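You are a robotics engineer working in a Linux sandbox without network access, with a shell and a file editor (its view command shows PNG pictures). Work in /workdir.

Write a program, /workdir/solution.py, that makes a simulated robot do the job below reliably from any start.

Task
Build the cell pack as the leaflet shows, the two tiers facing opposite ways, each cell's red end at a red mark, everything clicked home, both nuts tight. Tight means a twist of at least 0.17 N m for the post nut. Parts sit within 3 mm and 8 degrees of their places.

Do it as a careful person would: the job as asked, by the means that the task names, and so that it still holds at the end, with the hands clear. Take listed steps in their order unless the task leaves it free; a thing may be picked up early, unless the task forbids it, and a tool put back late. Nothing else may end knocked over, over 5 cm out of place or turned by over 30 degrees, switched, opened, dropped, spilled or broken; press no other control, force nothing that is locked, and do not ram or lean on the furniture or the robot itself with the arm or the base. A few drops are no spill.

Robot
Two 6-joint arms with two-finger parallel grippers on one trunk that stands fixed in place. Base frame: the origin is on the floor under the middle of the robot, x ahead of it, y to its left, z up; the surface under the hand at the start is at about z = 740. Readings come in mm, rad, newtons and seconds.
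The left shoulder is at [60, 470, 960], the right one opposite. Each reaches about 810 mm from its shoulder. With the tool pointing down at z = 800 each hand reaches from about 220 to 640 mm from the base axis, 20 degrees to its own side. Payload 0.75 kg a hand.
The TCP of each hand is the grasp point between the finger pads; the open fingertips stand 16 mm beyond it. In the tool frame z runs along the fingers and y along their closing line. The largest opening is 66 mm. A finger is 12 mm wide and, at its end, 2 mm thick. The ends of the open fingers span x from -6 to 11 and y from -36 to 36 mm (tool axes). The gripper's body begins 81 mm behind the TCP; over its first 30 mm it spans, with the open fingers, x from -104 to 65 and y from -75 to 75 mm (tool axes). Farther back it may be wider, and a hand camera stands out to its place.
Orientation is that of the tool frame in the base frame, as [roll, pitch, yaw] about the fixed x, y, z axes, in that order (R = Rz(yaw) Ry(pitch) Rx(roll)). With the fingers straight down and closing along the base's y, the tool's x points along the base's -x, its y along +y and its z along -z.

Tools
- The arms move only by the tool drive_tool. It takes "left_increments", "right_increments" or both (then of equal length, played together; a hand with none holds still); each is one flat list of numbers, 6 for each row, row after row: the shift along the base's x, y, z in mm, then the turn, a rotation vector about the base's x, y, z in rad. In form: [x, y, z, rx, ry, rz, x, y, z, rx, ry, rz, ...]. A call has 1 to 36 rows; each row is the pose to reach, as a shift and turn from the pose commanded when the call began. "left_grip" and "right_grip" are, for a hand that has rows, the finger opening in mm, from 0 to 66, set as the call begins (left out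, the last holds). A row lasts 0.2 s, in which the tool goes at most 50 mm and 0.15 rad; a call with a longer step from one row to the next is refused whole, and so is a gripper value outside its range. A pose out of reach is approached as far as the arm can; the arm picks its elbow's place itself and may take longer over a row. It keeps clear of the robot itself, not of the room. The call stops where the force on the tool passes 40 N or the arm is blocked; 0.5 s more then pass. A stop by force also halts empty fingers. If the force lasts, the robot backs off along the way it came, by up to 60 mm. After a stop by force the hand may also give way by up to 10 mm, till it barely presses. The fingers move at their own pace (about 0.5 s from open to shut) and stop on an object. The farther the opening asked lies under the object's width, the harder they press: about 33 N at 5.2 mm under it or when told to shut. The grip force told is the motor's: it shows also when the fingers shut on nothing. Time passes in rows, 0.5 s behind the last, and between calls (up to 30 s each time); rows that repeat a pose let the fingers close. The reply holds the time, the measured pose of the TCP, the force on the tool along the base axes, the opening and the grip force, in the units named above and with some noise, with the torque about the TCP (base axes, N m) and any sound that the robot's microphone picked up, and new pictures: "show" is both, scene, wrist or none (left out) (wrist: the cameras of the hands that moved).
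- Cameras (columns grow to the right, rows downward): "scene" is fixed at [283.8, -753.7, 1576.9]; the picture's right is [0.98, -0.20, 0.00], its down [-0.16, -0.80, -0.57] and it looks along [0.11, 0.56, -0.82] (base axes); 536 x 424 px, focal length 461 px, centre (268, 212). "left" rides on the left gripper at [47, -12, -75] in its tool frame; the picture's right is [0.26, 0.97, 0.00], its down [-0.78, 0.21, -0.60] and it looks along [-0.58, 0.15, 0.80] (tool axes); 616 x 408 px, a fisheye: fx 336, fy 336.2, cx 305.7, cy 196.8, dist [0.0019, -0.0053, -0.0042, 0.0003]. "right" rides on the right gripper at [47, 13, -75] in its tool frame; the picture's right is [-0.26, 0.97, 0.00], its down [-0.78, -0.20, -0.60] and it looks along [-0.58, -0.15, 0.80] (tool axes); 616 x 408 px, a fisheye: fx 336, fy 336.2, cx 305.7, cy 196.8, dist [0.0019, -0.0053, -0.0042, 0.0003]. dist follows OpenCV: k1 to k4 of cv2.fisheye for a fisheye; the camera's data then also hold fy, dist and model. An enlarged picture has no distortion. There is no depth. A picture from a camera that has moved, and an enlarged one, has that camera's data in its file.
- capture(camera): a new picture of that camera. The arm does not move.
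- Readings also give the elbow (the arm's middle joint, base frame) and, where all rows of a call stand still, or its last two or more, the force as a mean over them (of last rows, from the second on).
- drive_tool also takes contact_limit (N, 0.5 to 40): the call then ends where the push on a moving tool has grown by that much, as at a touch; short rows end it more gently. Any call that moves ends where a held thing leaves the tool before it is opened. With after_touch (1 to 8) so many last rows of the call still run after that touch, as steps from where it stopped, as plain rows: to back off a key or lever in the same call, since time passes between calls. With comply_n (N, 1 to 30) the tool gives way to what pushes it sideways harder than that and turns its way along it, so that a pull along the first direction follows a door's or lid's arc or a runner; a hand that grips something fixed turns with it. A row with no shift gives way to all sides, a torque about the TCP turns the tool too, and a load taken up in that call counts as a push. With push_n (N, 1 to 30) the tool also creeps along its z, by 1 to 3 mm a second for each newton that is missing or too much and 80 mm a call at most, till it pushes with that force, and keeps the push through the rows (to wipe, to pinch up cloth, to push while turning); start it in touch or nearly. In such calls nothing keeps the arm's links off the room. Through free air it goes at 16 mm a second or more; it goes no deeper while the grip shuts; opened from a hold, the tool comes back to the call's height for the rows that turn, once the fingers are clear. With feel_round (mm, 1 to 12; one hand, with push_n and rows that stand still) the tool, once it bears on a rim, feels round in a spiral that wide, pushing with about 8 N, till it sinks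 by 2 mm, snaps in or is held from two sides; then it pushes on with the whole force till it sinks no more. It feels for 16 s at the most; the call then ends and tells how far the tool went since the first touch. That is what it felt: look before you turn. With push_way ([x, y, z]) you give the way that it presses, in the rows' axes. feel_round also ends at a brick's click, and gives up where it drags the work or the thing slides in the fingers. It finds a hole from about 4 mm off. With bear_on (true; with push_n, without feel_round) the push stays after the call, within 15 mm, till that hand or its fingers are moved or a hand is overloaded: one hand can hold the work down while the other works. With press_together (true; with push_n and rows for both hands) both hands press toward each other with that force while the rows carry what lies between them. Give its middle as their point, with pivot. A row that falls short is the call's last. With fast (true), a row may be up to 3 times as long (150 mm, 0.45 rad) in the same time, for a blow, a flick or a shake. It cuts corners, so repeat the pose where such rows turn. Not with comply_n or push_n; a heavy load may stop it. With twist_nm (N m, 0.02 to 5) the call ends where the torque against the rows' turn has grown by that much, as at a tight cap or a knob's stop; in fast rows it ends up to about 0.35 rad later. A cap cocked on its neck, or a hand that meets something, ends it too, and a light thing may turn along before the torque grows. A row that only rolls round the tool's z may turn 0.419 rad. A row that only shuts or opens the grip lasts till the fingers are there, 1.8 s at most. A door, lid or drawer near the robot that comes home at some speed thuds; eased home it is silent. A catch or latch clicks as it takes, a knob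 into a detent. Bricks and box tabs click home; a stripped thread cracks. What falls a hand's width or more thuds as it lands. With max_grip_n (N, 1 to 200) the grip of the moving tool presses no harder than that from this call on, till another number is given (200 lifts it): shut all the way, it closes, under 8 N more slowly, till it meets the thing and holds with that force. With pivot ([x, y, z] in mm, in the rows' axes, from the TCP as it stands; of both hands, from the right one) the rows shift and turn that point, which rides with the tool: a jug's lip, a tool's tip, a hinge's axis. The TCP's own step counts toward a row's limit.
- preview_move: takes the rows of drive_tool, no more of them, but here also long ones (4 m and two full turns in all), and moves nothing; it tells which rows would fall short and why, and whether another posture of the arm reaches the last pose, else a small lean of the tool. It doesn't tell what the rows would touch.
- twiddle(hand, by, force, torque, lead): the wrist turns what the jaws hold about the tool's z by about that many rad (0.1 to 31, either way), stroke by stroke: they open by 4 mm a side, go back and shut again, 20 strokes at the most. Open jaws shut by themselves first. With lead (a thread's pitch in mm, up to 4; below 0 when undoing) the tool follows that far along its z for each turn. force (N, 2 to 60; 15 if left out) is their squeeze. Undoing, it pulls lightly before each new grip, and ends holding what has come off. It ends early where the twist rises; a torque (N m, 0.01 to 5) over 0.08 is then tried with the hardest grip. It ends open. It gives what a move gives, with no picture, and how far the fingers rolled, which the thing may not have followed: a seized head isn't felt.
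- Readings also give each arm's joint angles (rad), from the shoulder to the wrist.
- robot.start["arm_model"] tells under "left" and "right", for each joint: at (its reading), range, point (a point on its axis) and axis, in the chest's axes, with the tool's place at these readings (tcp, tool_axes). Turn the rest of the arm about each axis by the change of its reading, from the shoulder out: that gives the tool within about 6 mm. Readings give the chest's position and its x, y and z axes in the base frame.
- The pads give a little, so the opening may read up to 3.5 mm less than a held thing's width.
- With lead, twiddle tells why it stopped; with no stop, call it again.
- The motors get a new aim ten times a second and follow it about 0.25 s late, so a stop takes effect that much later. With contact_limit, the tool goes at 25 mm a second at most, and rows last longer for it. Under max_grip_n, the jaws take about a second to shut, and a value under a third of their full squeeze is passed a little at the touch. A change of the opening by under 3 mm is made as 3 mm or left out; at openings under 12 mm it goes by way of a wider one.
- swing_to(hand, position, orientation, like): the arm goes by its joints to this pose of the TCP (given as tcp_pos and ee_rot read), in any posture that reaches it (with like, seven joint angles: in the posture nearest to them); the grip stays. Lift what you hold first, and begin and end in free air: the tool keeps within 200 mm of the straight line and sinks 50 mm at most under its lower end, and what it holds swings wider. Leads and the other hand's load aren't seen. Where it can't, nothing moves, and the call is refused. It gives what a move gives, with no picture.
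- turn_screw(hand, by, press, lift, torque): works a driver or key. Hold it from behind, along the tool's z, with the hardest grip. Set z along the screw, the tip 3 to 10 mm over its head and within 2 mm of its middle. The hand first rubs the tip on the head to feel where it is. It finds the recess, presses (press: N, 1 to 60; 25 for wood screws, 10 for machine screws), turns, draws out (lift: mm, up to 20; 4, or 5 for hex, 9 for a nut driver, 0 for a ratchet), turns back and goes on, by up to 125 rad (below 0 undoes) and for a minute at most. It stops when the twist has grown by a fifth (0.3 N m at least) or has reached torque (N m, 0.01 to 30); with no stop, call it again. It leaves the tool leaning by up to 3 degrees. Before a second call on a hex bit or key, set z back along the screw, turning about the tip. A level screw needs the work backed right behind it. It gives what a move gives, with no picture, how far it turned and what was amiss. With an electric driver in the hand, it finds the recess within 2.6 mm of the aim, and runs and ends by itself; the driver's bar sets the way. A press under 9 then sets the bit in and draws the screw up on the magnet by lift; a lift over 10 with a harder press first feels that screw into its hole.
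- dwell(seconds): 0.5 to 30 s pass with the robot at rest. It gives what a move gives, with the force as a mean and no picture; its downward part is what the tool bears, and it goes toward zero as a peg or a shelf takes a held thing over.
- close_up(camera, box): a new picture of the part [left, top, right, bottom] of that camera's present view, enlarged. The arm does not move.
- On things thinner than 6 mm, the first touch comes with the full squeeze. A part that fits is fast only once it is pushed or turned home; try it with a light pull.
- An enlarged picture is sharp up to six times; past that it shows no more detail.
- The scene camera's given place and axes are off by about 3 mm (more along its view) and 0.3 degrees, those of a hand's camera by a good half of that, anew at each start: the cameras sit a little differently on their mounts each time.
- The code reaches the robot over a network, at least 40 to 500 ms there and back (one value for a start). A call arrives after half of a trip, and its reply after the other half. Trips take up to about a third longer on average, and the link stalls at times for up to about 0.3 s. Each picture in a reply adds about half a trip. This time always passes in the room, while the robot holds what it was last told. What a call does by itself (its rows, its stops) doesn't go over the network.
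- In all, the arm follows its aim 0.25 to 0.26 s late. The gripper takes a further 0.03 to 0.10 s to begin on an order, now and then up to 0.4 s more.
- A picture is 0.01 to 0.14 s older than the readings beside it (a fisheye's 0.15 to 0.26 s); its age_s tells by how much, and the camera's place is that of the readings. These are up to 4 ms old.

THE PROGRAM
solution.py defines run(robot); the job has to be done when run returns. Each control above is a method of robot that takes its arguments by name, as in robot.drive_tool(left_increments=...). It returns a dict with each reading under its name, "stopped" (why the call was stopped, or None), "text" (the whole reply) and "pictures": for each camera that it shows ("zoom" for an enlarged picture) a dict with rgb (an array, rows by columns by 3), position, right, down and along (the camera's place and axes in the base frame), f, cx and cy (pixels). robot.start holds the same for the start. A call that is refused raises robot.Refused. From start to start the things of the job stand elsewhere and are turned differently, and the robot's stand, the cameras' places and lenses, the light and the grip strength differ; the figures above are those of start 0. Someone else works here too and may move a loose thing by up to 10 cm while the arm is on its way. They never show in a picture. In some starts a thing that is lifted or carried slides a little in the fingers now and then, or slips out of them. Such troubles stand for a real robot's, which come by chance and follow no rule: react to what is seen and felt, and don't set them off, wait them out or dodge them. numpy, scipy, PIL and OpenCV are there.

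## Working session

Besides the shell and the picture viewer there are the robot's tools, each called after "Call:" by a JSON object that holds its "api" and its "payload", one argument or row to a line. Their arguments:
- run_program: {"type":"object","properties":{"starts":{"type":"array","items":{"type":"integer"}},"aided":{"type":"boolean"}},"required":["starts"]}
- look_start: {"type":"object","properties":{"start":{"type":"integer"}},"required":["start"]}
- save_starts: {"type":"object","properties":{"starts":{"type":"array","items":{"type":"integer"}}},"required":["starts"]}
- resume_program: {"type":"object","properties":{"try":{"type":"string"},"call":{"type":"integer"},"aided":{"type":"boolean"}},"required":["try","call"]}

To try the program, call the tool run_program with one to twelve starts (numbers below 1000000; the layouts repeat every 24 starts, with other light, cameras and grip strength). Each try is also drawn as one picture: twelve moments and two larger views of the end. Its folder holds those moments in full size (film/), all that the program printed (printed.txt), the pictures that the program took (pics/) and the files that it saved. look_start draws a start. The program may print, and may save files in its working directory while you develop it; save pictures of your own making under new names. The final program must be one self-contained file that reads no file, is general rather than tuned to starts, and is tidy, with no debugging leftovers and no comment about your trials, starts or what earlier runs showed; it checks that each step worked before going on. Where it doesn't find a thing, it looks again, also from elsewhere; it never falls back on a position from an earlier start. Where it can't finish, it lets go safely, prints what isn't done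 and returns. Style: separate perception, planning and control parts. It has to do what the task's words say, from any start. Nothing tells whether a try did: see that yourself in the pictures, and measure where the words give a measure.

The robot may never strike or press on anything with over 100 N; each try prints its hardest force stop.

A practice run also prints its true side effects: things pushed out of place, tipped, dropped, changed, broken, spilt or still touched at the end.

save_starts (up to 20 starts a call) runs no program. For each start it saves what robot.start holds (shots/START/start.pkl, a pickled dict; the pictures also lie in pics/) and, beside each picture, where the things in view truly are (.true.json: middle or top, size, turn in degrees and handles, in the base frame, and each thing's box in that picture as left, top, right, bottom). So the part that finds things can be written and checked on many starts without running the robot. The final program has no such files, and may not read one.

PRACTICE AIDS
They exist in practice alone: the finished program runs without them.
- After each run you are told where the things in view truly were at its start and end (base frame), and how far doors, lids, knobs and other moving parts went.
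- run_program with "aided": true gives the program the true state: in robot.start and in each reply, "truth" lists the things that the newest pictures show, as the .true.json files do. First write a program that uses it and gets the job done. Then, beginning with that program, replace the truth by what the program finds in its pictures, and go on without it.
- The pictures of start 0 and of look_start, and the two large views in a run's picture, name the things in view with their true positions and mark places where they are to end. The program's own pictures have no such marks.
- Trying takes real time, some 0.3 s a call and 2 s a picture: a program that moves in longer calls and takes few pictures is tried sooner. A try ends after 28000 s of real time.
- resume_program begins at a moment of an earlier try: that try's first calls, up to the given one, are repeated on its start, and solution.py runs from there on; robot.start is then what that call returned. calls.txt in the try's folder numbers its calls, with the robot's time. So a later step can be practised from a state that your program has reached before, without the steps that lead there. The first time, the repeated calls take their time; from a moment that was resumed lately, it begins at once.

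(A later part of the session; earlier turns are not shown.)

```bash
cd /workdir; cat dev/hooks.py dev/x6.py dev/ed.py dev/tr.py; cat dev/lib.py dev/wp.py; ls runs 2>/dev/null | tail; ls
```

```text
import pickle,time,traceback,sys
np.set_printoptions(precision=2,suppress=True,linewidth=200)
OUT=open('log.txt','w',buffering=1);PICS=[];DEV={'calls':0,'t':0}
def log(*a): print('%5.0f c%d'%(DEV['t'],DEV['calls']),*[('%.2f'%x if isinstance(x,(float,np.floating)) else x) for x in a],file=OUT)
def hook(owner,name):
    def deco(f):
        old=getattr(owner,name);setattr(owner,name,lambda *a,**k:f(old,*a,**k))
    return deco
def six(a,b): return between(a,b)*[1,1,1,57.3,57.3,57.3]
@hook(Link,'call')
def _(old,self,tool,**k):
    self.reply['stopped']=None;r=old(self,tool,**k);DEV['calls']+=1;DEV['t']=r['t']
    if r['stopped']: log('STOPPED',tool,r['stopped'][:110])
    return r
@hook(Hand,'picture')
def _(old,self):
    c=DEV['calls'];p=keep(old,self)
    if DEV['calls']>c+1: log('  unsteady',DEV['calls']-c)
    return p
@hook(Hand,'close_up')
def _(old,*a): return keep(old,*a)
def keep(old,self,*a,**k):
    p=old(self,*a,**k);p.number=DEV['calls']
    d={k:v for k,v in p.__dict__.items() if k not in('screens','_channels','arm','rgb')};d.update(png=cv2.imencode('.png',p.rgb)[1],side=self.side,errors=self.arm.errors.copy(),given=self.arm.given_mount.copy())
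    if 'W' in DEV: d['world']=[(t.kind.name,t.place.copy(),t.seat and t.seat.name) for t in DEV['W'].world.things]
    PICS.append(d);return p
@hook(Finder,'sight')
def _(old,self,picture,thing,*a,**k):
    b=thing.place;r=old(self,picture,thing,*a,**k);f=DEV.get('fit')
    log('sight',picture.arm.side[0],thing.kind.name,'FAIL' if r is None else '%.2f %d innov %s'%(f.share,f.count,six(b,f.place)));return r
@hook(Finder,'fit_level')
def _(old,*a,**k): DEV['fit']=old(*a,**k);return DEV['fit']
def dump(w):
    pickle.dump(dict(trace=TRACE,pics=PICS,arms={s:(h.arm.errors,h.arm.given_mount) for s,h in w.hands.items()},world=[(t.kind.name,t.place,t.seat and t.seat.name) for t in w.world.things]),open('dev.pkl','wb'))

import base64,zlib
KINDS={k.name:k for k in (MAT,BASE,HOLDER,DECK,CELL,NUT,YELLOW_FUSE,GREEN_FUSE,PLUG,COVER)}
SEATS={s.name:s for s in LEAFLET}
def desc(t): return '%s(%.0f %.0f %.0f y%.0f e%.0f)'%(t.kind.name[:4],*t.middle,heading(t.place[:,0 if t.kind in(CELL,NUT,BASE,HOLDER,DECK,MAT) else 1])/DEG,t.evidence)
CKS={}
def checkpoint(job,name):
    w=job.worker;T=w.world.things
    d=dict(calls=DEV['calls'],reply={k:np.array(v).tolist() for k,v in w.link.reply.items() if k not in('pictures','truth','arm_model','text')},parked=[h.side for h in w.parked],
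      things=[(t.kind.name,{**t.__dict__,'kind':None,'seat':t.seat and t.seat.name,'landmark':None}) for t in T],
      hands={s:dict({k:v for k,v in h.__dict__.items() if k not in('link','arm','lens','held','plan','lost')},held=h.held and T.index(h.held),arm=(h.arm.given_mount,h.arm.errors),lens={**h.lens.__dict__,'rgb':None}) for s,h in w.hands.items()})
    CKS[name]=d;pickle.dump(CKS,open('ck.pkl','wb'));log('== checkpoint',name)
def restore(robot):
    d=pickle.loads(base64.b64decode(RESUME));w=Worker.__new__(Worker);w.link=Link(robot);w.link.reply={**d['reply'],**w.link.reply};w.world=World();w.world.unseen=[];w.hands={}
    for n,t in d['things']: x=w.world.add(KINDS[n],None);x.__dict__.update(t,kind=KINDS[n],seat=t['seat'] and SEATS[t['seat']])
    for s,v in d['hands'].items():
        h=w.hands[s]=Hand.__new__(Hand);h.__dict__.update(v,plan=None,lost=[],link=w.link,arm=Arm(s,v['arm'][0]),lens=Picture.__new__(Picture),held=v['held'] and w.world.things[v['held']]);h.arm.errors=v['arm'][1];h.lens.__dict__.update(v['lens'])
    w.finder=Finder(w.world,[h.arm for h in w.hands.values()]);w.parked={w.hands[s] for s in d['parked']};DEV['calls']=d['calls']
    j=Job.__new__(Job);j.worker,j.world,j.arms=w,w.world,[h.arm for h in w.hands.values()];j.troubled=False;w.sweeps=0;return j
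def tilt(t): return np.arccos(np.clip(-t[2,2],-1,1))/DEG
@hook(Link,'call')
def _(old,self,tool,**k):
    r=old(self,tool,**k);x=[l for l in r.get('text','').split('\n') if l and not l.startswith(('t:','left','right','chest','stops so','stopped in'))]
    if x and tool!='close_up' and 'show' not in k: log('  text',x)
    return r
@hook(Worker,'approach')
def _(old,self,thing,plan):
    b=thing.place;log('approach',plan.arm.side[0],desc(thing),'cost',plan.cost,'tilts %.0f %.0f'%(tilt(b@plan.pick_twin@plan.grasp),tilt(plan.goal@plan.put_twin@plan.grasp)),'w',plan.width,plan.opening,'to',plan.seat.name if plan.seat else plan.goal[:3,3])
    r=old(self,thing,plan);log('  seen',six(b,thing.place),'ok' if r is not None else 'REPLAN');return r
@hook(Worker,'grasp')
def _(old,self,hand,thing,plan,tool):
    try: old(self,hand,thing,plan,tool)
    finally: log('  grasp miss',six(tool,hand.tool),'gap',hand.gap,hand.read('grip_force'))
@hook(Finder,'fit_held')
def _(old,self,p,thing,*a):
    f=old(self,p,thing,*a);R=np.kron(np.eye(2),p.tool[:3,:3].T);log('  held',f.share,f.count,R@six(thing.place,f.place));return f
@hook(Finder,'track_pack')
def _(old,self,p,*a):
    b=self.world.the(BASE).place;r=old(self,p,*a);n=self.world.the(BASE).place;log('  pack',r,six(b,n),n[:3,3]);return r
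@hook(Hand,'align')
def _(old,self,goal,pts,*a):
    c=DEV['calls'];b=self.miss(self.on_arc(goal,pts),pts)[0];r=old(self,goal,pts,*a);log('  align %.2f -> %.2f in %d, above %.1f'%(b,r,DEV['calls']-c,self.miss(goal,pts)[1]));return r
@hook(Hand,'sink')
def _(old,self,depth,pts):
    b=self.tool;r=old(self,depth,pts);log('  sink',depth,apply(self.tool,pts).mean(0)-apply(b,pts).mean(0),'F',self.read('force'));return r
@hook(Hand,'press')
def _(old,self,goal,pt,forces):
    b=self.tool;c=DEV['calls'];old(self,goal,pt,forces);log('  press',forces[min(DEV['calls']-c-2,len(forces)-1)],apply(self.tool,pt)-apply(goal,pt),'from',apply(b,pt)-apply(goal,pt),'tilt%.0f'%tilt(goal),TRACE[-2][4][:3].round())
@hook(Worker,'release')
def _(old,self,hand,*a):
    t=hand.held;old(self,hand,*a);log('  released',desc(t),'in pack',six(np.eye(4),inv(self.world.the(BASE).place)@t.place),'gap',hand.gap)
def truth(w,*names):
    T=w.link.reply.get('truth',[]);b=[t for t in T if t['name']=='pack base']
    return ['%s %s y%s t%s z%s'%(t['name'][-6:],t['centre'][:2],t['yaw'],t['tilt'],t['foot_top_z']) for t in T if 'cell' not in t['name'][-6:] and (not b or np.linalg.norm(np.subtract(t['centre'],b[0]['centre']))<115)]
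@hook(Finder,'open_side')
def _(old,*a): r=old(*a);log('  open side',r);return r
@hook(Finder,'measure')
def _(old,self,p,t): f=old(self,p,t);log('  measure',t.kind.name,f.share,f.count,six(t.place,f.place));return f
def weigh(hand):
    q0=hand.q;band=STICKING+LOADED_FRICTION*hand.arm.loads(q0);b=q0+DROOP*hand.arm.loads(q0);out=[]
    for s in (1,-1,1,-1):
        amp=(band+0.03)*s*np.array([1,-1,1,1,1,1])
        hand.command(list(np.linspace(hand.aim,b+amp,8)[1:])+[b+amp]*2);q=hand.q
        out.append(hand.aim-q-DROOP*hand.arm.loads(q))
    out=np.array(out);pt=apply(hand.load,hand.held.kind.shape[0].middle) if hand.held else TIP
    log('  weigh',hand.held and hand.held.kind.name,'mid',out.mean(0)*1000,'half',(out[::2].mean(0)-out[1::2].mean(0))*500,'per N',hand.arm.rates(q0,[pt])[0,:,2]/STIFFNESS)
    hand.follow([q0])
TRACE=[]
@hook(Hand,'command')
def _(old,self,*a,**k):
    r=old(self,*a,**k);TRACE.append((DEV['calls'],self.side,self.aim.copy(),self.q,np.r_[self.read('force'),self.read('wrist_torque')],self.held and self.held.kind.name,np.array(a[0])));return r
@hook(Finder,'fit_seated')
def _(old,self,p,t,*a): f,at=old(self,p,t,*a);log('  seated',t.kind.name,f.share,f.count,six(np.eye(4),at));return f,at
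@hook(Worker,'enter')
def _(old,self,hand,seat,offset):
    r=old(self,hand,seat,offset);log('  enter',seat.name,offset,r,'!!' if (r.mean() if seat.kind is CELL else r.max())>=seat.entry-seat.bite else '');return r
@hook(Worker,'tighten')
def _(old,*a): r=old(*a);log('  twist',r,'idle',a[-1]);return r
@hook(Failed,'__init__')
def _(old,self,m): old(self,m);log('FAILED',m)
for _n in ('clarify','look_for','relocate'):
    hook(Worker,_n)(lambda old,self,t,n=_n:(log('!!',n,desc(t)),old(self,t))[1])
@hook(Worker,'survey')
def _(old,self,*a): log('!! survey 0',a[0]);r=old(self,*a);log('  surveyed',len(r),len(self.world.things));return r
@hook(Finder,'search_cover')
def _(old,*a): r=old(*a);log('  covers',['%.2f(%.0f %.0f %.0f)'%(s,*apply(p,COVER.shape[0].middle)) for s,p in r[:4]]);return r
@hook(Hand,'let_go')
def _(old,self): log('  let go',self.held.kind.name,self.gap);return old(self)
@hook(Hand,'feel')
def _(old,self): b=self.tool;old(self);log('  !feel',six(b,self.tool))
SKIP=STOP=None
def run(robot):
    j=restore(robot) if RESUME else Job(robot);w=DEV['W']=j.worker
    steps=[('looked',j.look_around),('near',j.draw_base_near)]+[(s.name,lambda s=s:j.fill(s)) for s in LEAFLET if s.kind is not SKIP]+[('away',j.withdraw)]
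    if RESUME: steps=steps[[n for n,f in steps].index(RESUME_AT)+1:]
    try:
        for n,f in steps:
            j.persist(f);checkpoint(j,n)
            if n==STOP: break
            if n=='looked': log(*[desc(t) for t in w.world.things])
        print('built')
    except Failed as e: print('gave up at',n)
    except Exception: log(traceback.format_exc());print('crash',traceback.format_exc()[-300:])
    finally: dump(w)
def sub(f,a,b,n=1):
    f=f if '/' in f else [g for g in __import__('glob').glob('/workdir/src/*.py') if g.split('/')[-1].startswith(f)][0]
    s=open(f).read();assert a in s,(f,a);open(f,'w').write(s.replace(a,b,n))
def cut(f,a,b,new):
    "replace from the text a up to (not including) the text b; b None = end"
    f=f if '/' in f else [g for g in __import__('glob').glob('/workdir/src/*.py') if g.split('/')[-1].startswith(f)][0]
    s=open(f).read();i=s.index(a);j=len(s) if b is None else s.index(b,i+1);open(f,'w').write(s[:i]+new+s[j:])
exec(open('/workdir/dev/lib.py').read())
run=sorted(glob.glob(f'/workdir/runs/{sys.argv[1]}*'))[0];D=pickle.load(open(run+'/dev.pkl','rb'))
A={}
for s,(e,g) in D['arms'].items(): A[s]=Arm(s,g);A[s].errors=e
a,b=int(sys.argv[2]),int(sys.argv[3])
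for c,s,aim,q,F,held,aims in D['trace']:
    if a<=c<=b:
        T=A[s].true_pose(q);print(c,s[0],'tip',apply(T,TIP).round(1),'z',T[:3,2],'y',T[:3,1],'F',F[:3].round(0),held,len(aims))
        if len(sys.argv)>4: print(np.array([np.r_[apply(A[s].true_pose(x-DROOP*A[s].loads(x)),TIP),A[s].true_pose(x)[:3,2]] for x in aims[:8]]))
import sys,glob;sys.path.insert(0,'/workdir/dev')
from show import *
for f in sorted(glob.glob('/workdir/src/*.py')): exec(compile(open(f).read(),f,'exec'))
np.set_printoptions(precision=2,suppress=True,linewidth=160)
_s=open('/workdir/dev/fitmodel.py').read();exec(_s[_s.index('def overlay'):])
def repic(d,arm=None,gap=66):
    p=Picture.__new__(Picture);p.__dict__.update(d);p._channels=None;p.screens=[(finger_shape(gap),inv(arm.mount()))] if arm else []
    return p
def load_x1(run):
    LOG,SAVE,E,P=pickle.load(open(f'/workdir/runs/{run}/x1.pkl','rb'));A={};pics=[]
    for s in E: A[s]=Arm(s,E[s][1]);A[s].errors=E[s][0]
    for s,q,g,d in SAVE:
        if s in A: p=repic(d,A[s],g);p.camera=A[s].true_pose(p.q)@A[s].mount();pics.append(p)
    return A,pics,P
def topview(pics,frame,xs,ys,z,step):
    X,Y=np.meshgrid(np.arange(xs[1],xs[0],-step),np.arange(ys[1],ys[0],-step),indexing='ij');W=apply(frame,np.stack([X,Y,0*X+z],-1))
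    out=np.zeros(X.shape+(3,),np.uint8);best=np.zeros(X.shape)
    for p in pics:
        px=p.pixels(W);d=p.camera[:3,3]-W;r=np.linalg.norm(d,axis=-1);sc=(d[...,2]/r)**4/r*p.clear(px)*p.focal[0]
        m=sc>best;out[m]=p.sample(px,p.rgb)[m];best[m]=sc[m]
    for x in range(int(np.ceil(xs[0]/50))*50,int(xs[1]),50): cv2.putText(out,str(x),(0,int((xs[1]-x)/step)+4),0,.4,(255,0,255));out[int((xs[1]-x)/step),::6]=(255,0,255)
    for y in range(int(np.ceil(ys[0]/50))*50,int(ys[1]),50): cv2.putText(out,str(y),(int((ys[1]-y)/step),10),0,.4,(255,0,255));out[::6,min(int((ys[1]-y)/step),out.shape[1]-1)]=(255,0,255)
    return out
KINDS={k.name:k for k in (MAT,BASE,HOLDER,DECK,CELL,NUT,YELLOW_FUSE,GREEN_FUSE,PLUG,COVER)}
SEATS={s.name:s for s in LEAFLET}
def mkworld(ts):
    w=World();w.unseen=[]
    for n,p,m in ts: w.add(KINDS[n],p).seat=SEATS.get(m)
    return w
def loadrun(run,final=True):
    run=sorted(glob.glob(f'/workdir/runs/{run}*'))[0];D=pickle.load(open(run+'/dev.pkl','rb'));A={};pics=[]
    for s,(e,g) in D['arms'].items(): A[s]=Arm(s,g);A[s].errors=e
    F=[f for f in sorted(glob.glob(run+'/pics/*.png'),key=lambda f:int(f.split('/')[-1].split('_')[0])) if '/000_' not in f]
    for k,d in enumerate(D['pics']):
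        p=HandPicture.__new__(HandPicture);p.__dict__.update(d);p._channels=None
        if final: p.arm=A[d['side']]
        else: p.arm=Arm(d['side'],d['given']);p.arm.errors=d['errors']
        p.rgb=cv2.imdecode(d['png'],1) if 'png' in d else cv2.imread(F[k])[...,::-1].copy()
        p.recalibrate();pics.append(p)
    return A,pics,mkworld(D['world'])
def truth_of(run,when='start'):
    pass
def draw(p,W,scale=1,skip=()):
    im=cv2.resize(p.rgb,None,fx=scale,fy=scale,interpolation=cv2.INTER_CUBIC) if scale!=1 else p.rgb.copy();v=inv(p.camera)
    for t in W.things:
        if t.kind is MAT or t.kind in skip: continue
        pts,n,ch=visible_edges(p,t.kind.shape,v@t.place,p.screens,5)
        for u in (p.project(apply(v@t.place,pts))+.5)*scale-.5: cv2.circle(im,tuple(np.round(u*16).astype(int)),10,(255,0,255) if t.kind is NUT else (0,0,255),-1,cv2.LINE_AA,4)
    return im
def desc(t): return '%s(%.0f %.0f %.0f y%.0f e%.0f)'%(t.kind.name[:4],*t.middle,heading(t.place[:,0 if t.kind in(CELL,NUT,BASE,HOLDER,DECK,MAT) else 1])/DEG,t.evidence)
exec(open('/workdir/dev/lib.py').read())
import time
def ckworld(run,name):
    d=pickle.load(open(f'/workdir/runs/{run}/ck.pkl','rb'))[name];w=World();w.unseen=[];arms=[]
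    for n,t in d['things']: x=w.add(KINDS[n],None);x.__dict__.update(t,kind=KINDS[n],seat=t['seat'] and SEATS[t['seat']])
    for s,v in d['hands'].items(): a=Arm(s,v['arm'][0]);a.errors=v['arm'][1];arms.append(a)
    return w,arms
if __name__=='__main__':
  for run in sorted(glob.glob('/workdir/runs/04[23]_start*')):
    run=run.split('/')[-1];w,arms=ckworld(run,'looked');t=time.time();goal,way=plan_workplace(arms,w)
    slack=min(a.joints(pose(apply(goal,(0,a.sign*POST_Y,POST_TOP+15)),DOWN),1)[2]-JOINT_LOW[2] for a in arms)
    print(run,'base',w.the(BASE).place[:2,3].round(),'goal',goal[:2,3],'slack %.2f'%slack,[t.kind.name[:4] for t in way],'%.1fs'%(time.time()-t))
045_start25
045_start26
045_start27
045_start28
045_start29
045_start30
045_start31
045_start33
045_start37
045_start40
dev
pics
runs
shots
solution.py
src
start0
v
```

```bash
cd /workdir; for s in 27 28 37 40 29 31; do echo "== $s"; awk '/checkpoint fuse deck/,/checkpoint right nut/' runs/045_start$s/log.txt | grep -E "align|sink|press|feel|enter|FAILED|approach|held" | cut -c1-150 | head -26; done
```

```text
== 27
 1165 c689 approach l nut(285 40 752 y0 e36) cost 0.00 tilts 1 0 w 22.50 34.50 to left nut
 1191 c703   held 0.80 180 [-0.11  0.35  0.55  0.87 -0.72  0.45]
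 1196 c707   held 0.78 175 [ 0.03  0.01 -0.02  0.01  0.06  0.32]
 1206 c715   align 2.22 -> 0.21 in 7, above 12.8
 1208 c716   sink 19.80 [ -1.41   2.8  -13.36] F [-2.9, 3.5, 11.7]
 1211 c718   press 3 [1.05 0.27 4.32] from [1.08 0.47 4.43] tilt2 [ 8. -7. 18.]
 1229 c720   !feel [ 2.22 -0.09 -1.96 -1.19 -1.15  0.62]
 1229 c720   enter left nut 0.00 [4.82] 
 1393 c816 approach r nut(287 -30 752 y0 e25) cost 0.02 tilts 1 0 w 22.50 34.50 to right nut
 1423 c831   held 0.81 174 [-0.4  -0.06  0.61  0.16 -0.12 -0.18]
 1427 c835   held 0.82 181 [ 0.04  0.04 -0.05 -0.09  0.02 -0.22]
 1434 c841   align 1.49 -> 0.27 in 5, above 12.9
 1436 c842   sink 19.93 [ -2.51  -1.99 -13.31] F [-7.4, -7.5, 6.9]
 1439 c844   press 3 [0.85 1.89 3.19] from [-0.26 -0.03  4.62] tilt0 [12. 12. 14.]
 1439 c844   enter right nut 0.00 [5.59] 
 1476 c869 FAILED the nut does not sit in its place
 1485 c875 approach r nut(472 -84 825 y3 e26) cost 0.02 tilts 0 0 w 22.50 34.50 to right nut
 1493 c879 approach l nut(446 -61 820 y94 e31) cost 0.72 tilts 38 23 w 22.50 34.50 to [342. -60. 750.]
 1525 c894   held 0.86 187 [ 0.31  0.57 -0.28 -0.1  -0.09  0.11]
 1530 c896   sink 11.52 [-0.33  1.02 -4.56] F [-3.1, 6.8, 10.7]
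 1534 c900 approach r nut(342 -59 763 y0 e30) cost 0.01 tilts 0 0 w 22.50 34.50 to right nut
 1564 c915   held 0.81 171 [-0.47 -0.06  0.54  0.07 -0.26 -0.11]
 1568 c919   held 0.81 179 [-0.1   0.01  0.02  0.02 -0.18 -0.24]
 1579 c929   align 1.74 -> 0.84 in 8, above 3.3
 1581 c930   sink 10.32 [-0.75  0.06 -5.01] F [-13.6, -12.2, 5.6]
 1581 c930   enter right nut 0.00 [5.71] 
== 28
 1037 c652 approach r nut(334 -120 763 y-0 e33) cost 0.02 tilts 1 0 w 22.50 34.50 to [294. -12. 740.]
 1065 c666   held 0.72 139 [-0.29  0.16  0.43 -0.06 -0.76 -0.09]
 1070 c668   sink 9.23 [-0.81 -0.73 -3.79] F [-4.1, -6.6, 8.6]
 1074 c672 approach l nut(292 -14 752 y0 e33) cost 0.02 tilts 1 0 w 22.50 34.50 to left nut
 1108 c688   held 0.80 178 [-0.62  0.33  1.07 -0.69 -0.63 -0.05]
 1112 c692   held 0.78 174 [ 0.03  0.01  0.07 -0.    0.08 -0.05]
 1117 c696   align 1.96 -> 0.15 in 3, above 12.0
 1120 c697   sink 18.99 [ -0.25   3.07 -11.67] F [-5.5, 7.3, 9.2]
 1123 c699   press 3 [ 2.15 -0.33  4.93] from [1.56 0.79 5.31] tilt1 [ 10. -11.  16.]
 1131 c700 STOPPED drive_tool stopped in row 2 (left hand): it sank and bears again, or is held from two sides; the commanded pose is now th
 1132 c701   !feel [ 0.29 -2.81 -6.16 -1.34 -1.97  0.34]
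 1132 c701   enter left nut 0.00 [1.27] 
 1167 c727 FAILED the nut does not sit in its place
 1176 c733 approach l nut(432 45 825 y-1 e24) cost 0.02 tilts 0 0 w 22.50 34.50 to left nut
 1206 c747 approach l nut(453 102 762 y45 e9) cost 1.46 tilts 32 38 w 22.50 34.50 to [294.  96. 740.]
 1227 c760   held 0.85 186 [-0.46 -0.01  0.31  1.41 -0.06 -0.9 ]
 1231 c762   sink 10.52 [-1.38  1.37 -5.29] F [0.0, 1.8, 11.1]
 1235 c766 approach l nut(292 98 752 y0 e35) cost 0.01 tilts 1 0 w 22.50 34.50 to left nut
 1257 c778   held 0.79 173 [-0.56  0.24  0.69  0.04 -0.44  0.07]
 1264 c785   held 0.79 181 [-0.03  0.01  0.08 -0.03 -0.11  0.08]
 1268 c788   align 1.68 -> 0.30 in 2, above 7.7
 1270 c789   sink 14.72 [-0.3   1.99 -8.57] F [4.6, -4.5, 11.8]
 1270 c789   enter left nut 0.00 [6.55] 
 1424 c887 approach r nut(335 -172 762 y-0 e30) cost 0.00 tilts 2 0 w 22.50 34.50 to right nut
 1448 c901   held 0.78 159 [0.08 0.01 0.9  0.21 0.2  0.21]
 1452 c905   held 0.80 167 [-0.03  0.   -0.05  0.06 -0.12  0.06]
== 37
 1196 c719 approach r nut(331 -196 753 y-0 e18) cost 0.20 tilts 6 8 w 22.50 34.50 to [342.   0. 740.]
 1219 c733   held 0.72 149 [ 0.23 -0.15  1.36  0.97  0.17  0.3 ]
 1223 c735   sink 9.66 [-0.45 -0.92 -4.22] F [-7.2, -12.4, 8.0]
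 1227 c739 approach l nut(342 -1 752 y-0 e25) cost 0.18 tilts 0 0 w 22.50 34.50 to left nut
 1253 c754   held 0.79 150 [-0.03 -0.19  0.41  0.83 -0.54 -0.37]
 1257 c758   held 0.80 155 [ 0.04 -0.01 -0.08  0.   -0.04 -0.43]
 1261 c761   align 1.36 -> 0.23 in 2, above 11.8
 1264 c762   sink 18.77 [ -2.82   1.56 -13.18] F [-18.9, 15.4, 4.8]
 1264 c762   enter left nut 0.00 [6.] 
 1404 c853 approach r nut(496 -271 762 y-0 e33) cost 0.59 tilts 3 0 w 22.50 34.50 to right nut
 1428 c868   held 0.80 164 [0.25 0.03 0.56 0.11 0.06 0.05]
 1434 c874   held 0.82 171 [ 0.03  0.   -0.02  0.02  0.08  0.05]
 1443 c883   align 1.42 -> 0.49 in 8, above 19.1
 1446 c884   sink 26.07 [ -2.46  -1.71 -19.52] F [8.0, 5.7, 9.6]
 1449 c886   press 3 [1.4  2.19 8.84] from [1.35 1.21 4.55] tilt0 [19. 17. 13.]
 1454 c887 STOPPED drive_tool stopped in row 2 (right hand): it sank and bears again, or is held from two sides; the commanded pose is now t
 1454 c887 FAILED the nut slipped out of the fingers
 1487 c906 approach r nut(517 -76 819 y-132 e11) cost 6.10 tilts 13 36 w 22.50 34.50 to [334.37  52.44 747.79]
 1510 c919   held 0.72 168 [-0.13  0.08  0.43 -0.15  0.02  0.36]
 1514 c921   sink 8.26 [-0.34 -0.5  -3.49] F [-6.5, -8.3, 7.8]
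 1518 c925 approach l nut(327 61 751 y122 e37) cost 2.04 tilts 50 23 w 22.50 34.50 to [342. -60. 740.]
 1551 c941   held 0.83 175 [-0.28  0.13 -0.05  0.02 -0.29 -0.  ]
 1555 c943   sink 9.82 [-0.32  1.2  -4.88] F [-2.4, 4.6, 7.2]
 1559 c947 approach r nut(341 -58 752 y0 e37) cost 0.56 tilts 0 0 w 22.50 34.50 to right nut
 1590 c962   held 0.83 172 [-0.09  0.08  0.58 -0.13 -0.08  0.16]
 1594 c966   held 0.80 161 [ 0.02  0.01  0.02 -0.03  0.03 -0.1 ]
== 40
 1192 c708 approach r nut(340 -209 752 y-0 e22) cost 1.17 tilts 15 15 w 22.50 34.50 to [354.  36. 740.]
 1215 c721   held 0.78 158 [ 0.02 -0.05 -0.11  0.09 -0.02 -0.14]
 1219 c723   sink 11.18 [-0.65 -1.02 -4.52] F [-7.2, -11.5, 8.6]
 1224 c727 approach l nut(353 35 753 y0 e31) cost 0.99 tilts 0 0 w 22.50 34.50 to left nut
 1283 c755 approach l nut(327 110 752 y0 e31) cost 0.99 tilts 1 0 w 22.50 34.50 to left nut
 1305 c772   held 0.62 125 [-0.71 -0.18  2.08 -0.6   0.27  0.  ]
 1309 c776   held 0.67 135 [-0.39  0.21  0.52 -0.56 -0.51 -0.08]
 1315 c782   align 3.24 -> 0.19 in 5, above 8.1
 1318 c783   sink 15.11 [ -0.2    1.46 -10.17] F [14.2, -11.5, 11.7]
 1318 c783   enter left nut 0.00 [5.34] 
 1358 c812 STOPPED drive_tool stopped in row 5 (left hand): the held thing left the tool; the commanded pose is now the measured one
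 1493 c901 approach r nut(336 -286 752 y0 e31) cost 0.05 tilts 2 0 w 22.50 34.50 to [ 354. -108.  740.]
 1518 c915   held 0.78 168 [ 0.08 -0.01  0.15  0.03 -0.15 -0.01]
 1523 c917   sink 8.99 [-0.32 -0.5  -2.19] F [-4.6, -6.4, 11.3]
 1527 c921 approach r nut(353 -111 753 y-0 e26) cost 0.05 tilts 1 0 w 22.50 34.50 to [ 354. -108.  740.]
 1544 c934   held 0.76 158 [-0.17  0.03  0.1   0.02 -0.   -0.06]
 1549 c936   sink 11.34 [-0.94 -1.55 -4.28] F [-8.2, -10.5, 13.8]
 1554 c940 approach r nut(353 -111 753 y0 e25) cost 0.05 tilts 1 0 w 22.50 34.50 to [ 354. -108.  740.]
 1572 c952   held 0.72 165 [ 0.11  0.01  0.08 -0.2   0.02 -0.  ]
 1576 c954   sink 10.96 [-0.94 -1.92 -3.96] F [-4.3, -6.1, 12.3]
 1581 c958 approach r nut(352 -110 753 y-0 e29) cost 0.05 tilts 1 0 w 22.50 34.50 to [ 354. -108.  740.]
 1599 c971   held 0.72 161 [ 0.16  0.04  0.15 -0.22 -0.13  0.07]
 1604 c973   sink 9.83 [-0.22 -1.23 -2.79] F [-8.6, -12.7, 15.3]
 1608 c977 approach r nut(353 -110 754 y0 e27) cost 0.05 tilts 1 0 w 22.50 34.50 to [ 354. -108.  740.]
 1626 c989   held 0.75 171 [-0.55  0.05 -0.25 -0.21 -0.2  -0.08]
 1631 c991   sink 9.38 [-0.26 -0.77 -2.41] F [-3.9, -4.8, 11.8]
== 29
 1271 c694 approach r nut(354 -111 762 y0 e23) cost 0.46 tilts 18 23 w 22.50 34.50 to [294. 120. 740.]
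 1308 c709   held 0.54 78 [0.76 0.15 1.28 0.68 1.98 0.22]
 1313 c711   sink 9.53 [-0.28  0.32 -2.98] F [-6.7, -15.3, 7.7]
 1318 c715 approach l nut(294 120 754 y0 e23) cost 0.00 tilts 0 0 w 22.50 34.50 to left nut
 1349 c730   held 0.77 169 [-1.55  0.36  3.17 -0.39 -0.31  0.01]
 1354 c734   held 0.76 175 [-0.14  0.06  0.15 -0.24 -0.25 -0.01]
 1363 c740   align 2.01 -> 0.13 in 5, above 2.6
 1364 c741   sink 9.65 [-0.77  0.81 -5.57] F [-11.0, 11.8, 3.0]
 1364 c741   enter left nut 0.00 [4.48] 
 1522 c831 approach r nut(415 -188 763 y-0 e36) cost 0.00 tilts 2 0 w 22.50 34.50 to right nut
 1546 c845   held 0.77 158 [-0.43  0.2   0.38  0.22 -0.04 -0.15]
 1552 c849   held 0.79 165 [ 0.02  0.03 -0.01 -0.06 -0.03 -0.04]
 1561 c856   align 2.61 -> 0.06 in 5, above 8.1
 1564 c857   sink 15.12 [-1.06 -1.71 -8.67] F [-5.5, -4.6, 9.0]
 1567 c859   press 3 [0.55 0.03 4.37] from [ 0.54 -0.14  4.44] tilt0 [ 7.  7. 15.]
 1586 c861   !feel [ 1.17 -0.58 -1.38  1.7   0.81  1.94]
 1586 c861   enter right nut 0.00 [5.36] 
== 31
 1214 c688 approach r nut(317 -122 753 y-0 e27) cost 0.08 tilts 1 0 w 22.50 34.50 to [330.   0. 740.]
 1246 c703   held 0.59 127 [-0.08 -0.2   0.89  0.81  0.22 -0.08]
 1251 c705   sink 10.12 [-0.91 -0.85 -4.18] F [-1.4, -1.6, 8.1]
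 1255 c709 approach l nut(329 -1 753 y0 e26) cost 0.05 tilts 0 0 w 22.50 34.50 to left nut
 1296 c726   held 0.77 157 [-0.36  0.29  0.71 -0.37 -0.09  0.3 ]
 1300 c730   held 0.76 163 [-0.06 -0.02  0.07 -0.   -0.16  0.12]
 1304 c733   align 1.95 -> 0.20 in 2, above 5.1
 1306 c734   sink 12.08 [-0.47  1.15 -7.25] F [-6.2, 5.0, 6.3]
 1306 c734   enter left nut 0.00 [5.23] 
 1447 c817 approach r nut(446 -214 763 y0 e35) cost 0.18 tilts 2 0 w 22.50 34.50 to right nut
 1478 c833   held 0.78 171 [ 0.22 -0.11  0.37  0.08  0.31  0.06]
 1484 c838   held 0.79 178 [-0.04 -0.    0.03 -0.03 -0.11  0.06]
 1487 c840   align 1.28 -> 0.04 in 1, above 9.2
 1490 c841   sink 16.21 [-0.5  -1.74 -9.55] F [8.7, 8.9, 11.3]
 1493 c843   press 3 [ 1.37 -0.13  4.26] from [ 1.22 -0.28  4.66] tilt0 [14. 12. 14.]
 1511 c845   !feel [-1.89 -1.91 -1.1   2.69 -2.44  0.24]
 1511 c845   enter right nut 0.00 [5.74] 
```

```bash
cd /workdir; cat src/d_arm.py | sed -n 1,125p
```

```text
# =====================================================================================
# The robot: its hands' shape, its arms' kinematics and how their readings err
# =====================================================================================

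TIP = np.array([3.6, 0.0, 16.2])
WIDEST = 66.0
DOWN = np.diag([-1.0, 1.0, -1.0])
UPPER_ARM, FOREARM, HAND_LENGTH = np.array([59.55, 0.0, 300.0]), 300.0, 199.7
JOINT_LOW = np.array([-3.054, -1.815, 0.45, -3.054, 0.2, -3.054])
JOINT_HIGH = np.array([3.054, 1.221, 3.106, 3.054, 2.199, 3.054])

# An arm's errors and their usual sizes: joint offsets, sag under gravity, link lengths,
# the shift and tilt of its stand, the shift and turn of its camera.
OFFSETS, SAG, STRETCH, STAND, MOUNT = slice(0, 6), slice(6, 10), slice(10, 12), slice(12, 17), slice(17, 23)
ERROR_SIZES = np.r_[[2 * DEG] * 6, [0.6 * DEG] * 4, 2, 2, 3, 3, 3, [0.5 * DEG] * 2, [1.2] * 3, [0.2 * DEG] * 3]


def finger_points(side, gap, depths):
    """The corners of a finger's sections at some distances behind its tip, in the tool's frame."""
    return np.array([(x, side * (gap / 2 + y), TIP[2] - d) for d in depths
                     for x in (8.7 + 0.19 * d, -1.4 - 0.354 * d) for y in (0.1 * d - 0.2, min(1.3 + 0.46 * d, 27))])


def fingertip_shape(gap):
    solids = [Solid(finger_points(side, gap, (0, 42)), BLACK) for side in (-1, 1)]
    for solid in solids:
        solid.edges = solid.edges[solid.edges[:, :2, 2].max(1) > 0]
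    return solids


def finger_shape(gap):
    """What the fingers hide from the hand's camera."""
    return [Solid(points, FINGER, traced=False) for side in (-1, 1)
            for points in (finger_points(side, gap, (0, 56, 85)),
                           corners((0, 32), side * (gap / 2 + np.array([5, 28])), (-46, -80)))]


@lru_cache(maxsize=None)
def hand_cloud(narrow, wide):
    """Points on the fingertips at two openings, on the fingers' shanks, and on the hand's body."""
    tips = skin([Solid(finger_points(side, gap, (0, 18)), FINGER) for side in (-1, 1) for gap in {narrow, wide}], 2.0)
    shanks = skin(finger_shape(wide), 6.0)
    body = [box((-40, 40), (-75, 75), (-81, -130), FINGER), box((25, 66), (-30, 30), (-68, -110), FINGER),
            box((-104, -30), (-35, 35), (-85, -140), FINGER), box((-45, 45), (-45, 45), (-130, -230), FINGER)]
    return tips, shanks[shanks[:, 2] < TIP[2] - 18], skin(body, 20.0)


def turns(axis, angles):
    """Rotation matrices about one of the axes (0, 1 or 2), for an array of angles."""
    out = np.zeros(np.shape(angles) + (3, 3))
    a, b = (axis + 1) % 3, (axis + 2) % 3
    out[..., axis, axis] = 1
    out[..., a, a] = out[..., b, b] = np.cos(angles)
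    out[..., b, a] = np.sin(angles)
    out[..., a, b] = -out[..., b, a]
    return out


def poses(places, rotations):
    out = np.zeros(np.broadcast_shapes(np.shape(places)[:-1], np.shape(rotations)[:-2]) + (4, 4))
    out[..., :3, :3], out[..., :3, 3], out[..., 3, 3] = rotations, places, 1
    return out


class Arm:
    """One arm's kinematics. Joint angles are as read; all methods take arrays of them or of poses."""

    def __init__(self, side, given_mount):
        self.side, self.sign, self.given_mount = side, 1 if side == 'left' else -1, given_mount
        self.shoulder = np.array([60.0, 470.0 * self.sign, 960.0])
        self.errors = np.zeros(len(ERROR_SIZES))

    def chain(self, q, stretch=np.zeros(2)):
        """The tool's pose, and a point on each joint's axis and that axis."""
        swivel = turns(2, q[..., 0])
        upper, fore = swivel @ turns(1, q[..., 1]), swivel @ turns(1, q[..., 1] + q[..., 2])
        twisted = fore @ turns(2, q[..., 3])
        tool = twisted @ turns(1, q[..., 4]) @ turns(2, q[..., 5])
        elbow = self.shoulder + upper @ UPPER_ARM + upper[..., 2] * stretch[..., :1]
        wrist = elbow + fore[..., 2] * (FOREARM + stretch[..., 1:])
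        shoulder = np.broadcast_to(self.shoulder, elbow.shape)
        return (poses(wrist + tool[..., 2] * HAND_LENGTH, tool),
                np.stack([shoulder, shoulder, elbow, wrist, wrist, wrist], -2),
                np.stack([swivel[..., 2], swivel[..., 1], swivel[..., 1], fore[..., 2], twisted[..., 1], tool[..., 2]], -2))

    def read_pose(self, q):
        return self.chain(q)[0]

    def loads(self, q):
        """How hard gravity turns each joint, in units of the hand's weight at a forearm's length."""
        tool, points, axes = self.chain(q)
        masses = ((tool[..., :3, 3] - 100 * tool[..., :3, 2], 1.0, 5), (points[..., 3, :], 0.8, 2), (points[..., 2, :], 1.0, 1))
        levers = np.cross(-EZ, axes)
        return sum(weight * (levers * (at[..., None, :] - points)).sum(-1) * (np.arange(6) <= last)
                   for at, weight, last in masses) / FOREARM

    def true_pose(self, q, errors=None):
        errors = self.errors if errors is None else errors
        bent = q + errors[..., OFFSETS]
        bent[..., 1:5] += errors[..., SAG] * self.loads(q)[..., 1:5]
        stand = errors[..., STAND]
        lean = turns(0, stand[..., 3]) @ turns(1, stand[..., 4])
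        return poses(stand[..., :3] + self.shoulder - lean @ self.shoulder, lean) @ self.chain(bent, errors[..., STRETCH])[0]

    def mount(self, errors=None):
        """The camera's true pose in the tool's frame."""
        off = (self.errors if errors is None else errors)[..., MOUNT]
        return self.given_mount @ poses(off[..., :3], turns(0, off[..., 3]) @ turns(1, off[..., 4]) @ turns(2, off[..., 5]))

    def read_joints(self, tools):
        """The joint angles at which the tool reads as given; a pose beyond reach gives a straight arm."""
        wrist = tools[..., :3, 3] - HAND_LENGTH * tools[..., :3, 2] - self.shoulder
        upper, crook = np.linalg.norm(UPPER_ARM), np.arctan2(UPPER_ARM[0], UPPER_ARM[2])
        bend = np.arccos(np.clip(((wrist ** 2).sum(-1) - upper ** 2 - FOREARM ** 2) / (2 * upper * FOREARM), -1, 1))
        swivel = np.arctan2(wrist[..., 1], wrist[..., 0])
        lift = np.arctan2(np.hypot(wrist[..., 0], wrist[..., 1]), wrist[..., 2]) - crook \
            - np.arctan2(FOREARM * np.sin(bend), upper + FOREARM * np.cos(bend))
        m = turns(1, -(lift + bend + crook)) @ turns(2, -swivel) @ tools[..., :3, :3]
        return np.stack([swivel, lift, bend + crook, np.arctan2(m[..., 1, 2], m[..., 0, 2]),
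                         np.arccos(np.clip(m[..., 2, 2], -1, 1)), np.arctan2(m[..., 2, 1], -m[..., 2, 0])], -1)

    def joints(self, tools, rounds=3):
        """The joint angles to be read when the tool truly is at the given poses."""
```

```bash
cd /workdir; python3 dev/tr.py 045_start27 826 845 | cut -c1-130; python3 dev/tr.py 045_start28 684 701 | cut -c1-130; python3 dev/tr.py 045_start37 864 887 | cut -c1-130; grep -E "c8(6[4-9]|7[0-9]|8[0-7]) " runs/045_start37/log.txt | cut -c1-140
```

```text
828 r tip [472.  -80.8 837.3] z [-0.   -0.01 -1.  ] y [ 0.95 -0.3  -0.  ] F [-10.  -8.   0.] nut 46
830 r tip [472.5 -80.2 838.5] z [-0.   -0.01 -1.  ] y [ 0.95 -0.3   0.  ] F [10.  9.  0.] nut 1
832 r tip [472.5 -80.2 838.4] z [-0.   -0.01 -1.  ] y [ 0.95 -0.3   0.  ] F [8. 8. 1.] nut 1
833 r tip [474.1 -82.  828.8] z [ 0. -0. -1.] y [ 0.95 -0.3   0.  ] F [18. 18. -1.] nut 4
834 r tip [474.2 -82.1 828.8] z [ 0.  0. -1.] y [ 0.95 -0.3   0.  ] F [17. 16. -2.] nut 1
836 r tip [474.2 -82.1 829. ] z [ 0.  0. -1.] y [ 0.95 -0.3   0.  ] F [16. 15. -3.] nut 1
837 r tip [474.6 -81.6 830.7] z [ 0.01  0.   -1.  ] y [ 0.95 -0.3   0.01] F [-4. -5. -4.] nut 2
838 r tip [474.7 -81.1 831.1] z [ 0.01  0.   -1.  ] y [ 0.95 -0.3   0.01] F [ 8.  6. -4.] nut 2
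839 r tip [474.9 -80.9 831.5] z [ 0.01  0.01 -1.  ] y [ 0.95 -0.3   0.01] F [ 8.  7. -3.] nut 2
840 r tip [474.8 -80.6 831.9] z [ 0.01  0.01 -1.  ] y [ 0.95 -0.3   0.01] F [ 5.  5. -3.] nut 2
841 r tip [474.8 -80.3 832.3] z [ 0.01  0.01 -1.  ] y [ 0.95 -0.3   0.01] F [ 4.  3. -3.] nut 2
842 r tip [472.4 -82.3 818.9] z [-0.01 -0.01 -1.  ] y [ 0.95 -0.3  -0.  ] F [-7. -8.  7.] nut 9
843 r tip [473.4 -80.4 817.5] z [ 0.01  0.   -1.  ] y [ 0.95 -0.3   0.  ] F [12. 12. 14.] nut 5
844 r tip [473.4 -80.4 817.5] z [ 0.01  0.   -1.  ] y [ 0.95 -0.3   0.  ] F [ 2.  2. -1.] nut 3
845 r tip [473.9 -80.1 817.3] z [ 0.01  0.   -1.  ] y [ 0.95 -0.3   0.01] F [10.  8. 10.] nut 1
685 l tip [433.7  43.5 836.5] z [-0.  0. -1.] y [-0.37 -0.93 -0.  ] F [-13.  13.  -1.] nut 59
687 l tip [433.9  43.5 836.5] z [ 0.    0.01 -1.  ] y [-0.37 -0.93 -0.  ] F [ 6. -6. -1.] nut 1
689 l tip [433.7  43.6 836.5] z [ 0.    0.01 -1.  ] y [-0.37 -0.93 -0.01] F [ 5. -5. -1.] nut 1
690 l tip [434.   44.6 828. ] z [ 0.01  0.01 -1.  ] y [-0.37 -0.93 -0.01] F [ 17. -18.  -3.] nut 3
691 l tip [433.9  44.5 828.1] z [ 0.02  0.01 -1.  ] y [-0.37 -0.93 -0.01] F [ 15. -18.  -2.] nut 1
693 l tip [433.8  44.4 828.2] z [ 0.02  0.01 -1.  ] y [-0.37 -0.93 -0.01] F [ 14. -16.  -3.] nut 1
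694 l tip [434.6  43.9 829.5] z [ 0.02  0.   -1.  ] y [-0.37 -0.93 -0.01] F [-3.  4. -5.] nut 2
695 l tip [435.2  42.9 831.1] z [ 0.02  0.   -1.  ] y [-0.37 -0.93 -0.01] F [ 2. -1. -4.] nut 2
696 l tip [435.5  42.4 831.7] z [ 0.02 -0.   -1.  ] y [-0.37 -0.93 -0.01] F [ 1. -1. -4.] nut 2
697 l tip [435.3  45.4 820. ] z [ 0.01  0.01 -1.  ] y [-0.37 -0.93 -0.02] F [-6.  7.  9.] nut 9
698 l tip [435.7  44.7 819.6] z [ 0.02  0.   -1.  ] y [-0.37 -0.93 -0.01] F [ 10. -11.  16.] nut 5
699 l tip [435.8  44.3 819.7] z [ 0.03 -0.   -1.  ] y [-0.37 -0.93 -0.01] F [  9. -10.   1.] nut 3
700 l tip [436.4  41.3 814. ] z [ 0.06 -0.02 -1.  ] y [-0.36 -0.93  0.  ] F [-9. 11. -2.] nut 2
864 r tip [510.  -92.4 835.1] z [ 0. -0. -1.] y [ 0.87 -0.5   0.  ] F [-22. -19.  -3.] nut 10
866 r tip [509.6 -92.5 830.9] z [-0. -0. -1.] y [ 0.87 -0.5  -0.  ] F [20. 16.  1.] nut 1
867 r tip [509.6 -92.5 830.9] z [-0. -0. -1.] y [ 0.87 -0.5  -0.  ] F [18. 16. -0.] nut 1
869 r tip [509.5 -92.5 830.9] z [-0. -0. -1.] y [ 0.87 -0.5  -0.  ] F [17. 14. -0.] nut 1
870 r tip [509.1 -92.5 821.1] z [-0.   -0.01 -1.  ] y [ 0.86 -0.5   0.  ] F [-20. -17.  -1.] nut 3
871 r tip [510.2 -90.8 828. ] z [-0. -0. -1.] y [ 0.86 -0.51  0.  ] F [14. 12. -3.] nut 1
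872 r tip [511.3 -90.  831.6] z [ 0.01  0.   -1.  ] y [ 0.86 -0.51  0.01] F [22. 19. -1.] nut 1
873 r tip [511.3 -90.  831.7] z [ 0.01  0.   -1.  ] y [ 0.86 -0.51  0.01] F [21. 17. -1.] nut 1
875 r tip [511.3 -90.  831.9] z [ 0.01  0.   -1.  ] y [ 0.86 -0.51  0.01] F [19. 16. -1.] nut 1
876 r tip [511.4 -90.4 832.5] z [ 0.01  0.   -1.  ] y [ 0.86 -0.51  0.01] F [ 5.  4. -4.] nut 2
877 r tip [511.6 -90.3 833. ] z [ 0.01  0.   -1.  ] y [ 0.86 -0.51  0.01] F [-3. -2. -5.] nut 2
878 r tip [512.2 -90.  833.7] z [ 0.01  0.   -1.  ] y [ 0.86 -0.51  0.01] F [10.  8. -2.] nut 2
879 r tip [512.4 -90.  834.4] z [ 0.01  0.   -1.  ] y [ 0.86 -0.51  0.01] F [-6. -6. -6.] nut 2
880 r tip [514.7 -87.9 841.6] z [ 0.02  0.01 -1.  ] y [ 0.86 -0.51  0.01] F [-12. -11.  -5.] nut 2
881 r tip [514.8 -87.7 840.5] z [ 0.02  0.01 -1.  ] y [ 0.86 -0.51  0.01] F [-3. -2.  1.] nut 2
882 r tip [514.8 -88.2 840. ] z [ 0.02  0.01 -1.  ] y [ 0.86 -0.51  0.01] F [5. 5. 4.] nut 2
883 r tip [514.1 -88.9 837.7] z [ 0.02  0.01 -1.  ] y [ 0.86 -0.51  0.01] F [-1. -0.  0.] nut 2
884 r tip [511.7 -90.6 818.1] z [-0.   -0.01 -1.  ] y [ 0.86 -0.51  0.  ] F [ 8.  6. 10.] nut 12
885 r tip [511.6 -89.9 817.6] z [ 0. -0. -1.] y [ 0.86 -0.51  0.  ] F [19. 17. 13.] nut 5
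886 r tip [511.7 -89.6 822.4] z [ 0.01  0.   -1.  ] y [ 0.86 -0.51  0.  ] F [-11. -10.  -1.] nut 3
 1428 c867   unsteady 2
 1428 c868   held 0.80 164 [0.25 0.03 0.56 0.11 0.06 0.05]
 1430 c869   pack True [-0.58  0.34  0.33 -0.04  0.03 -0.18] [510.49   6.2  749.82]
 1434 c873   unsteady 2
 1434 c874   held 0.82 171 [ 0.03  0.   -0.02  0.02  0.08  0.05]
 1435 c875   pack True [ 0.34  0.07 -0.11 -0.02 -0.04 -0.06] [510.83   6.26 749.71]
 1443 c883   align 1.42 -> 0.49 in 8, above 19.1
 1446 c884   sink 26.07 [ -2.46  -1.71 -19.52] F [8.0, 5.7, 9.6]
 1449 c886   press 3 [1.4  2.19 8.84] from [1.35 1.21 4.55] tilt0 [19. 17. 13.]
 1454 c887 STOPPED drive_tool stopped in row 2 (right hand): it sank and bears again, or is held from two sides; the commanded pose is now t
 1454 c887   text ['the right tool went since the first touch: [0.9, 0.2, -8.1]']
 1454 c887   let go nut 19.60
 1454 c887 FAILED the nut slipped out of the fingers
```

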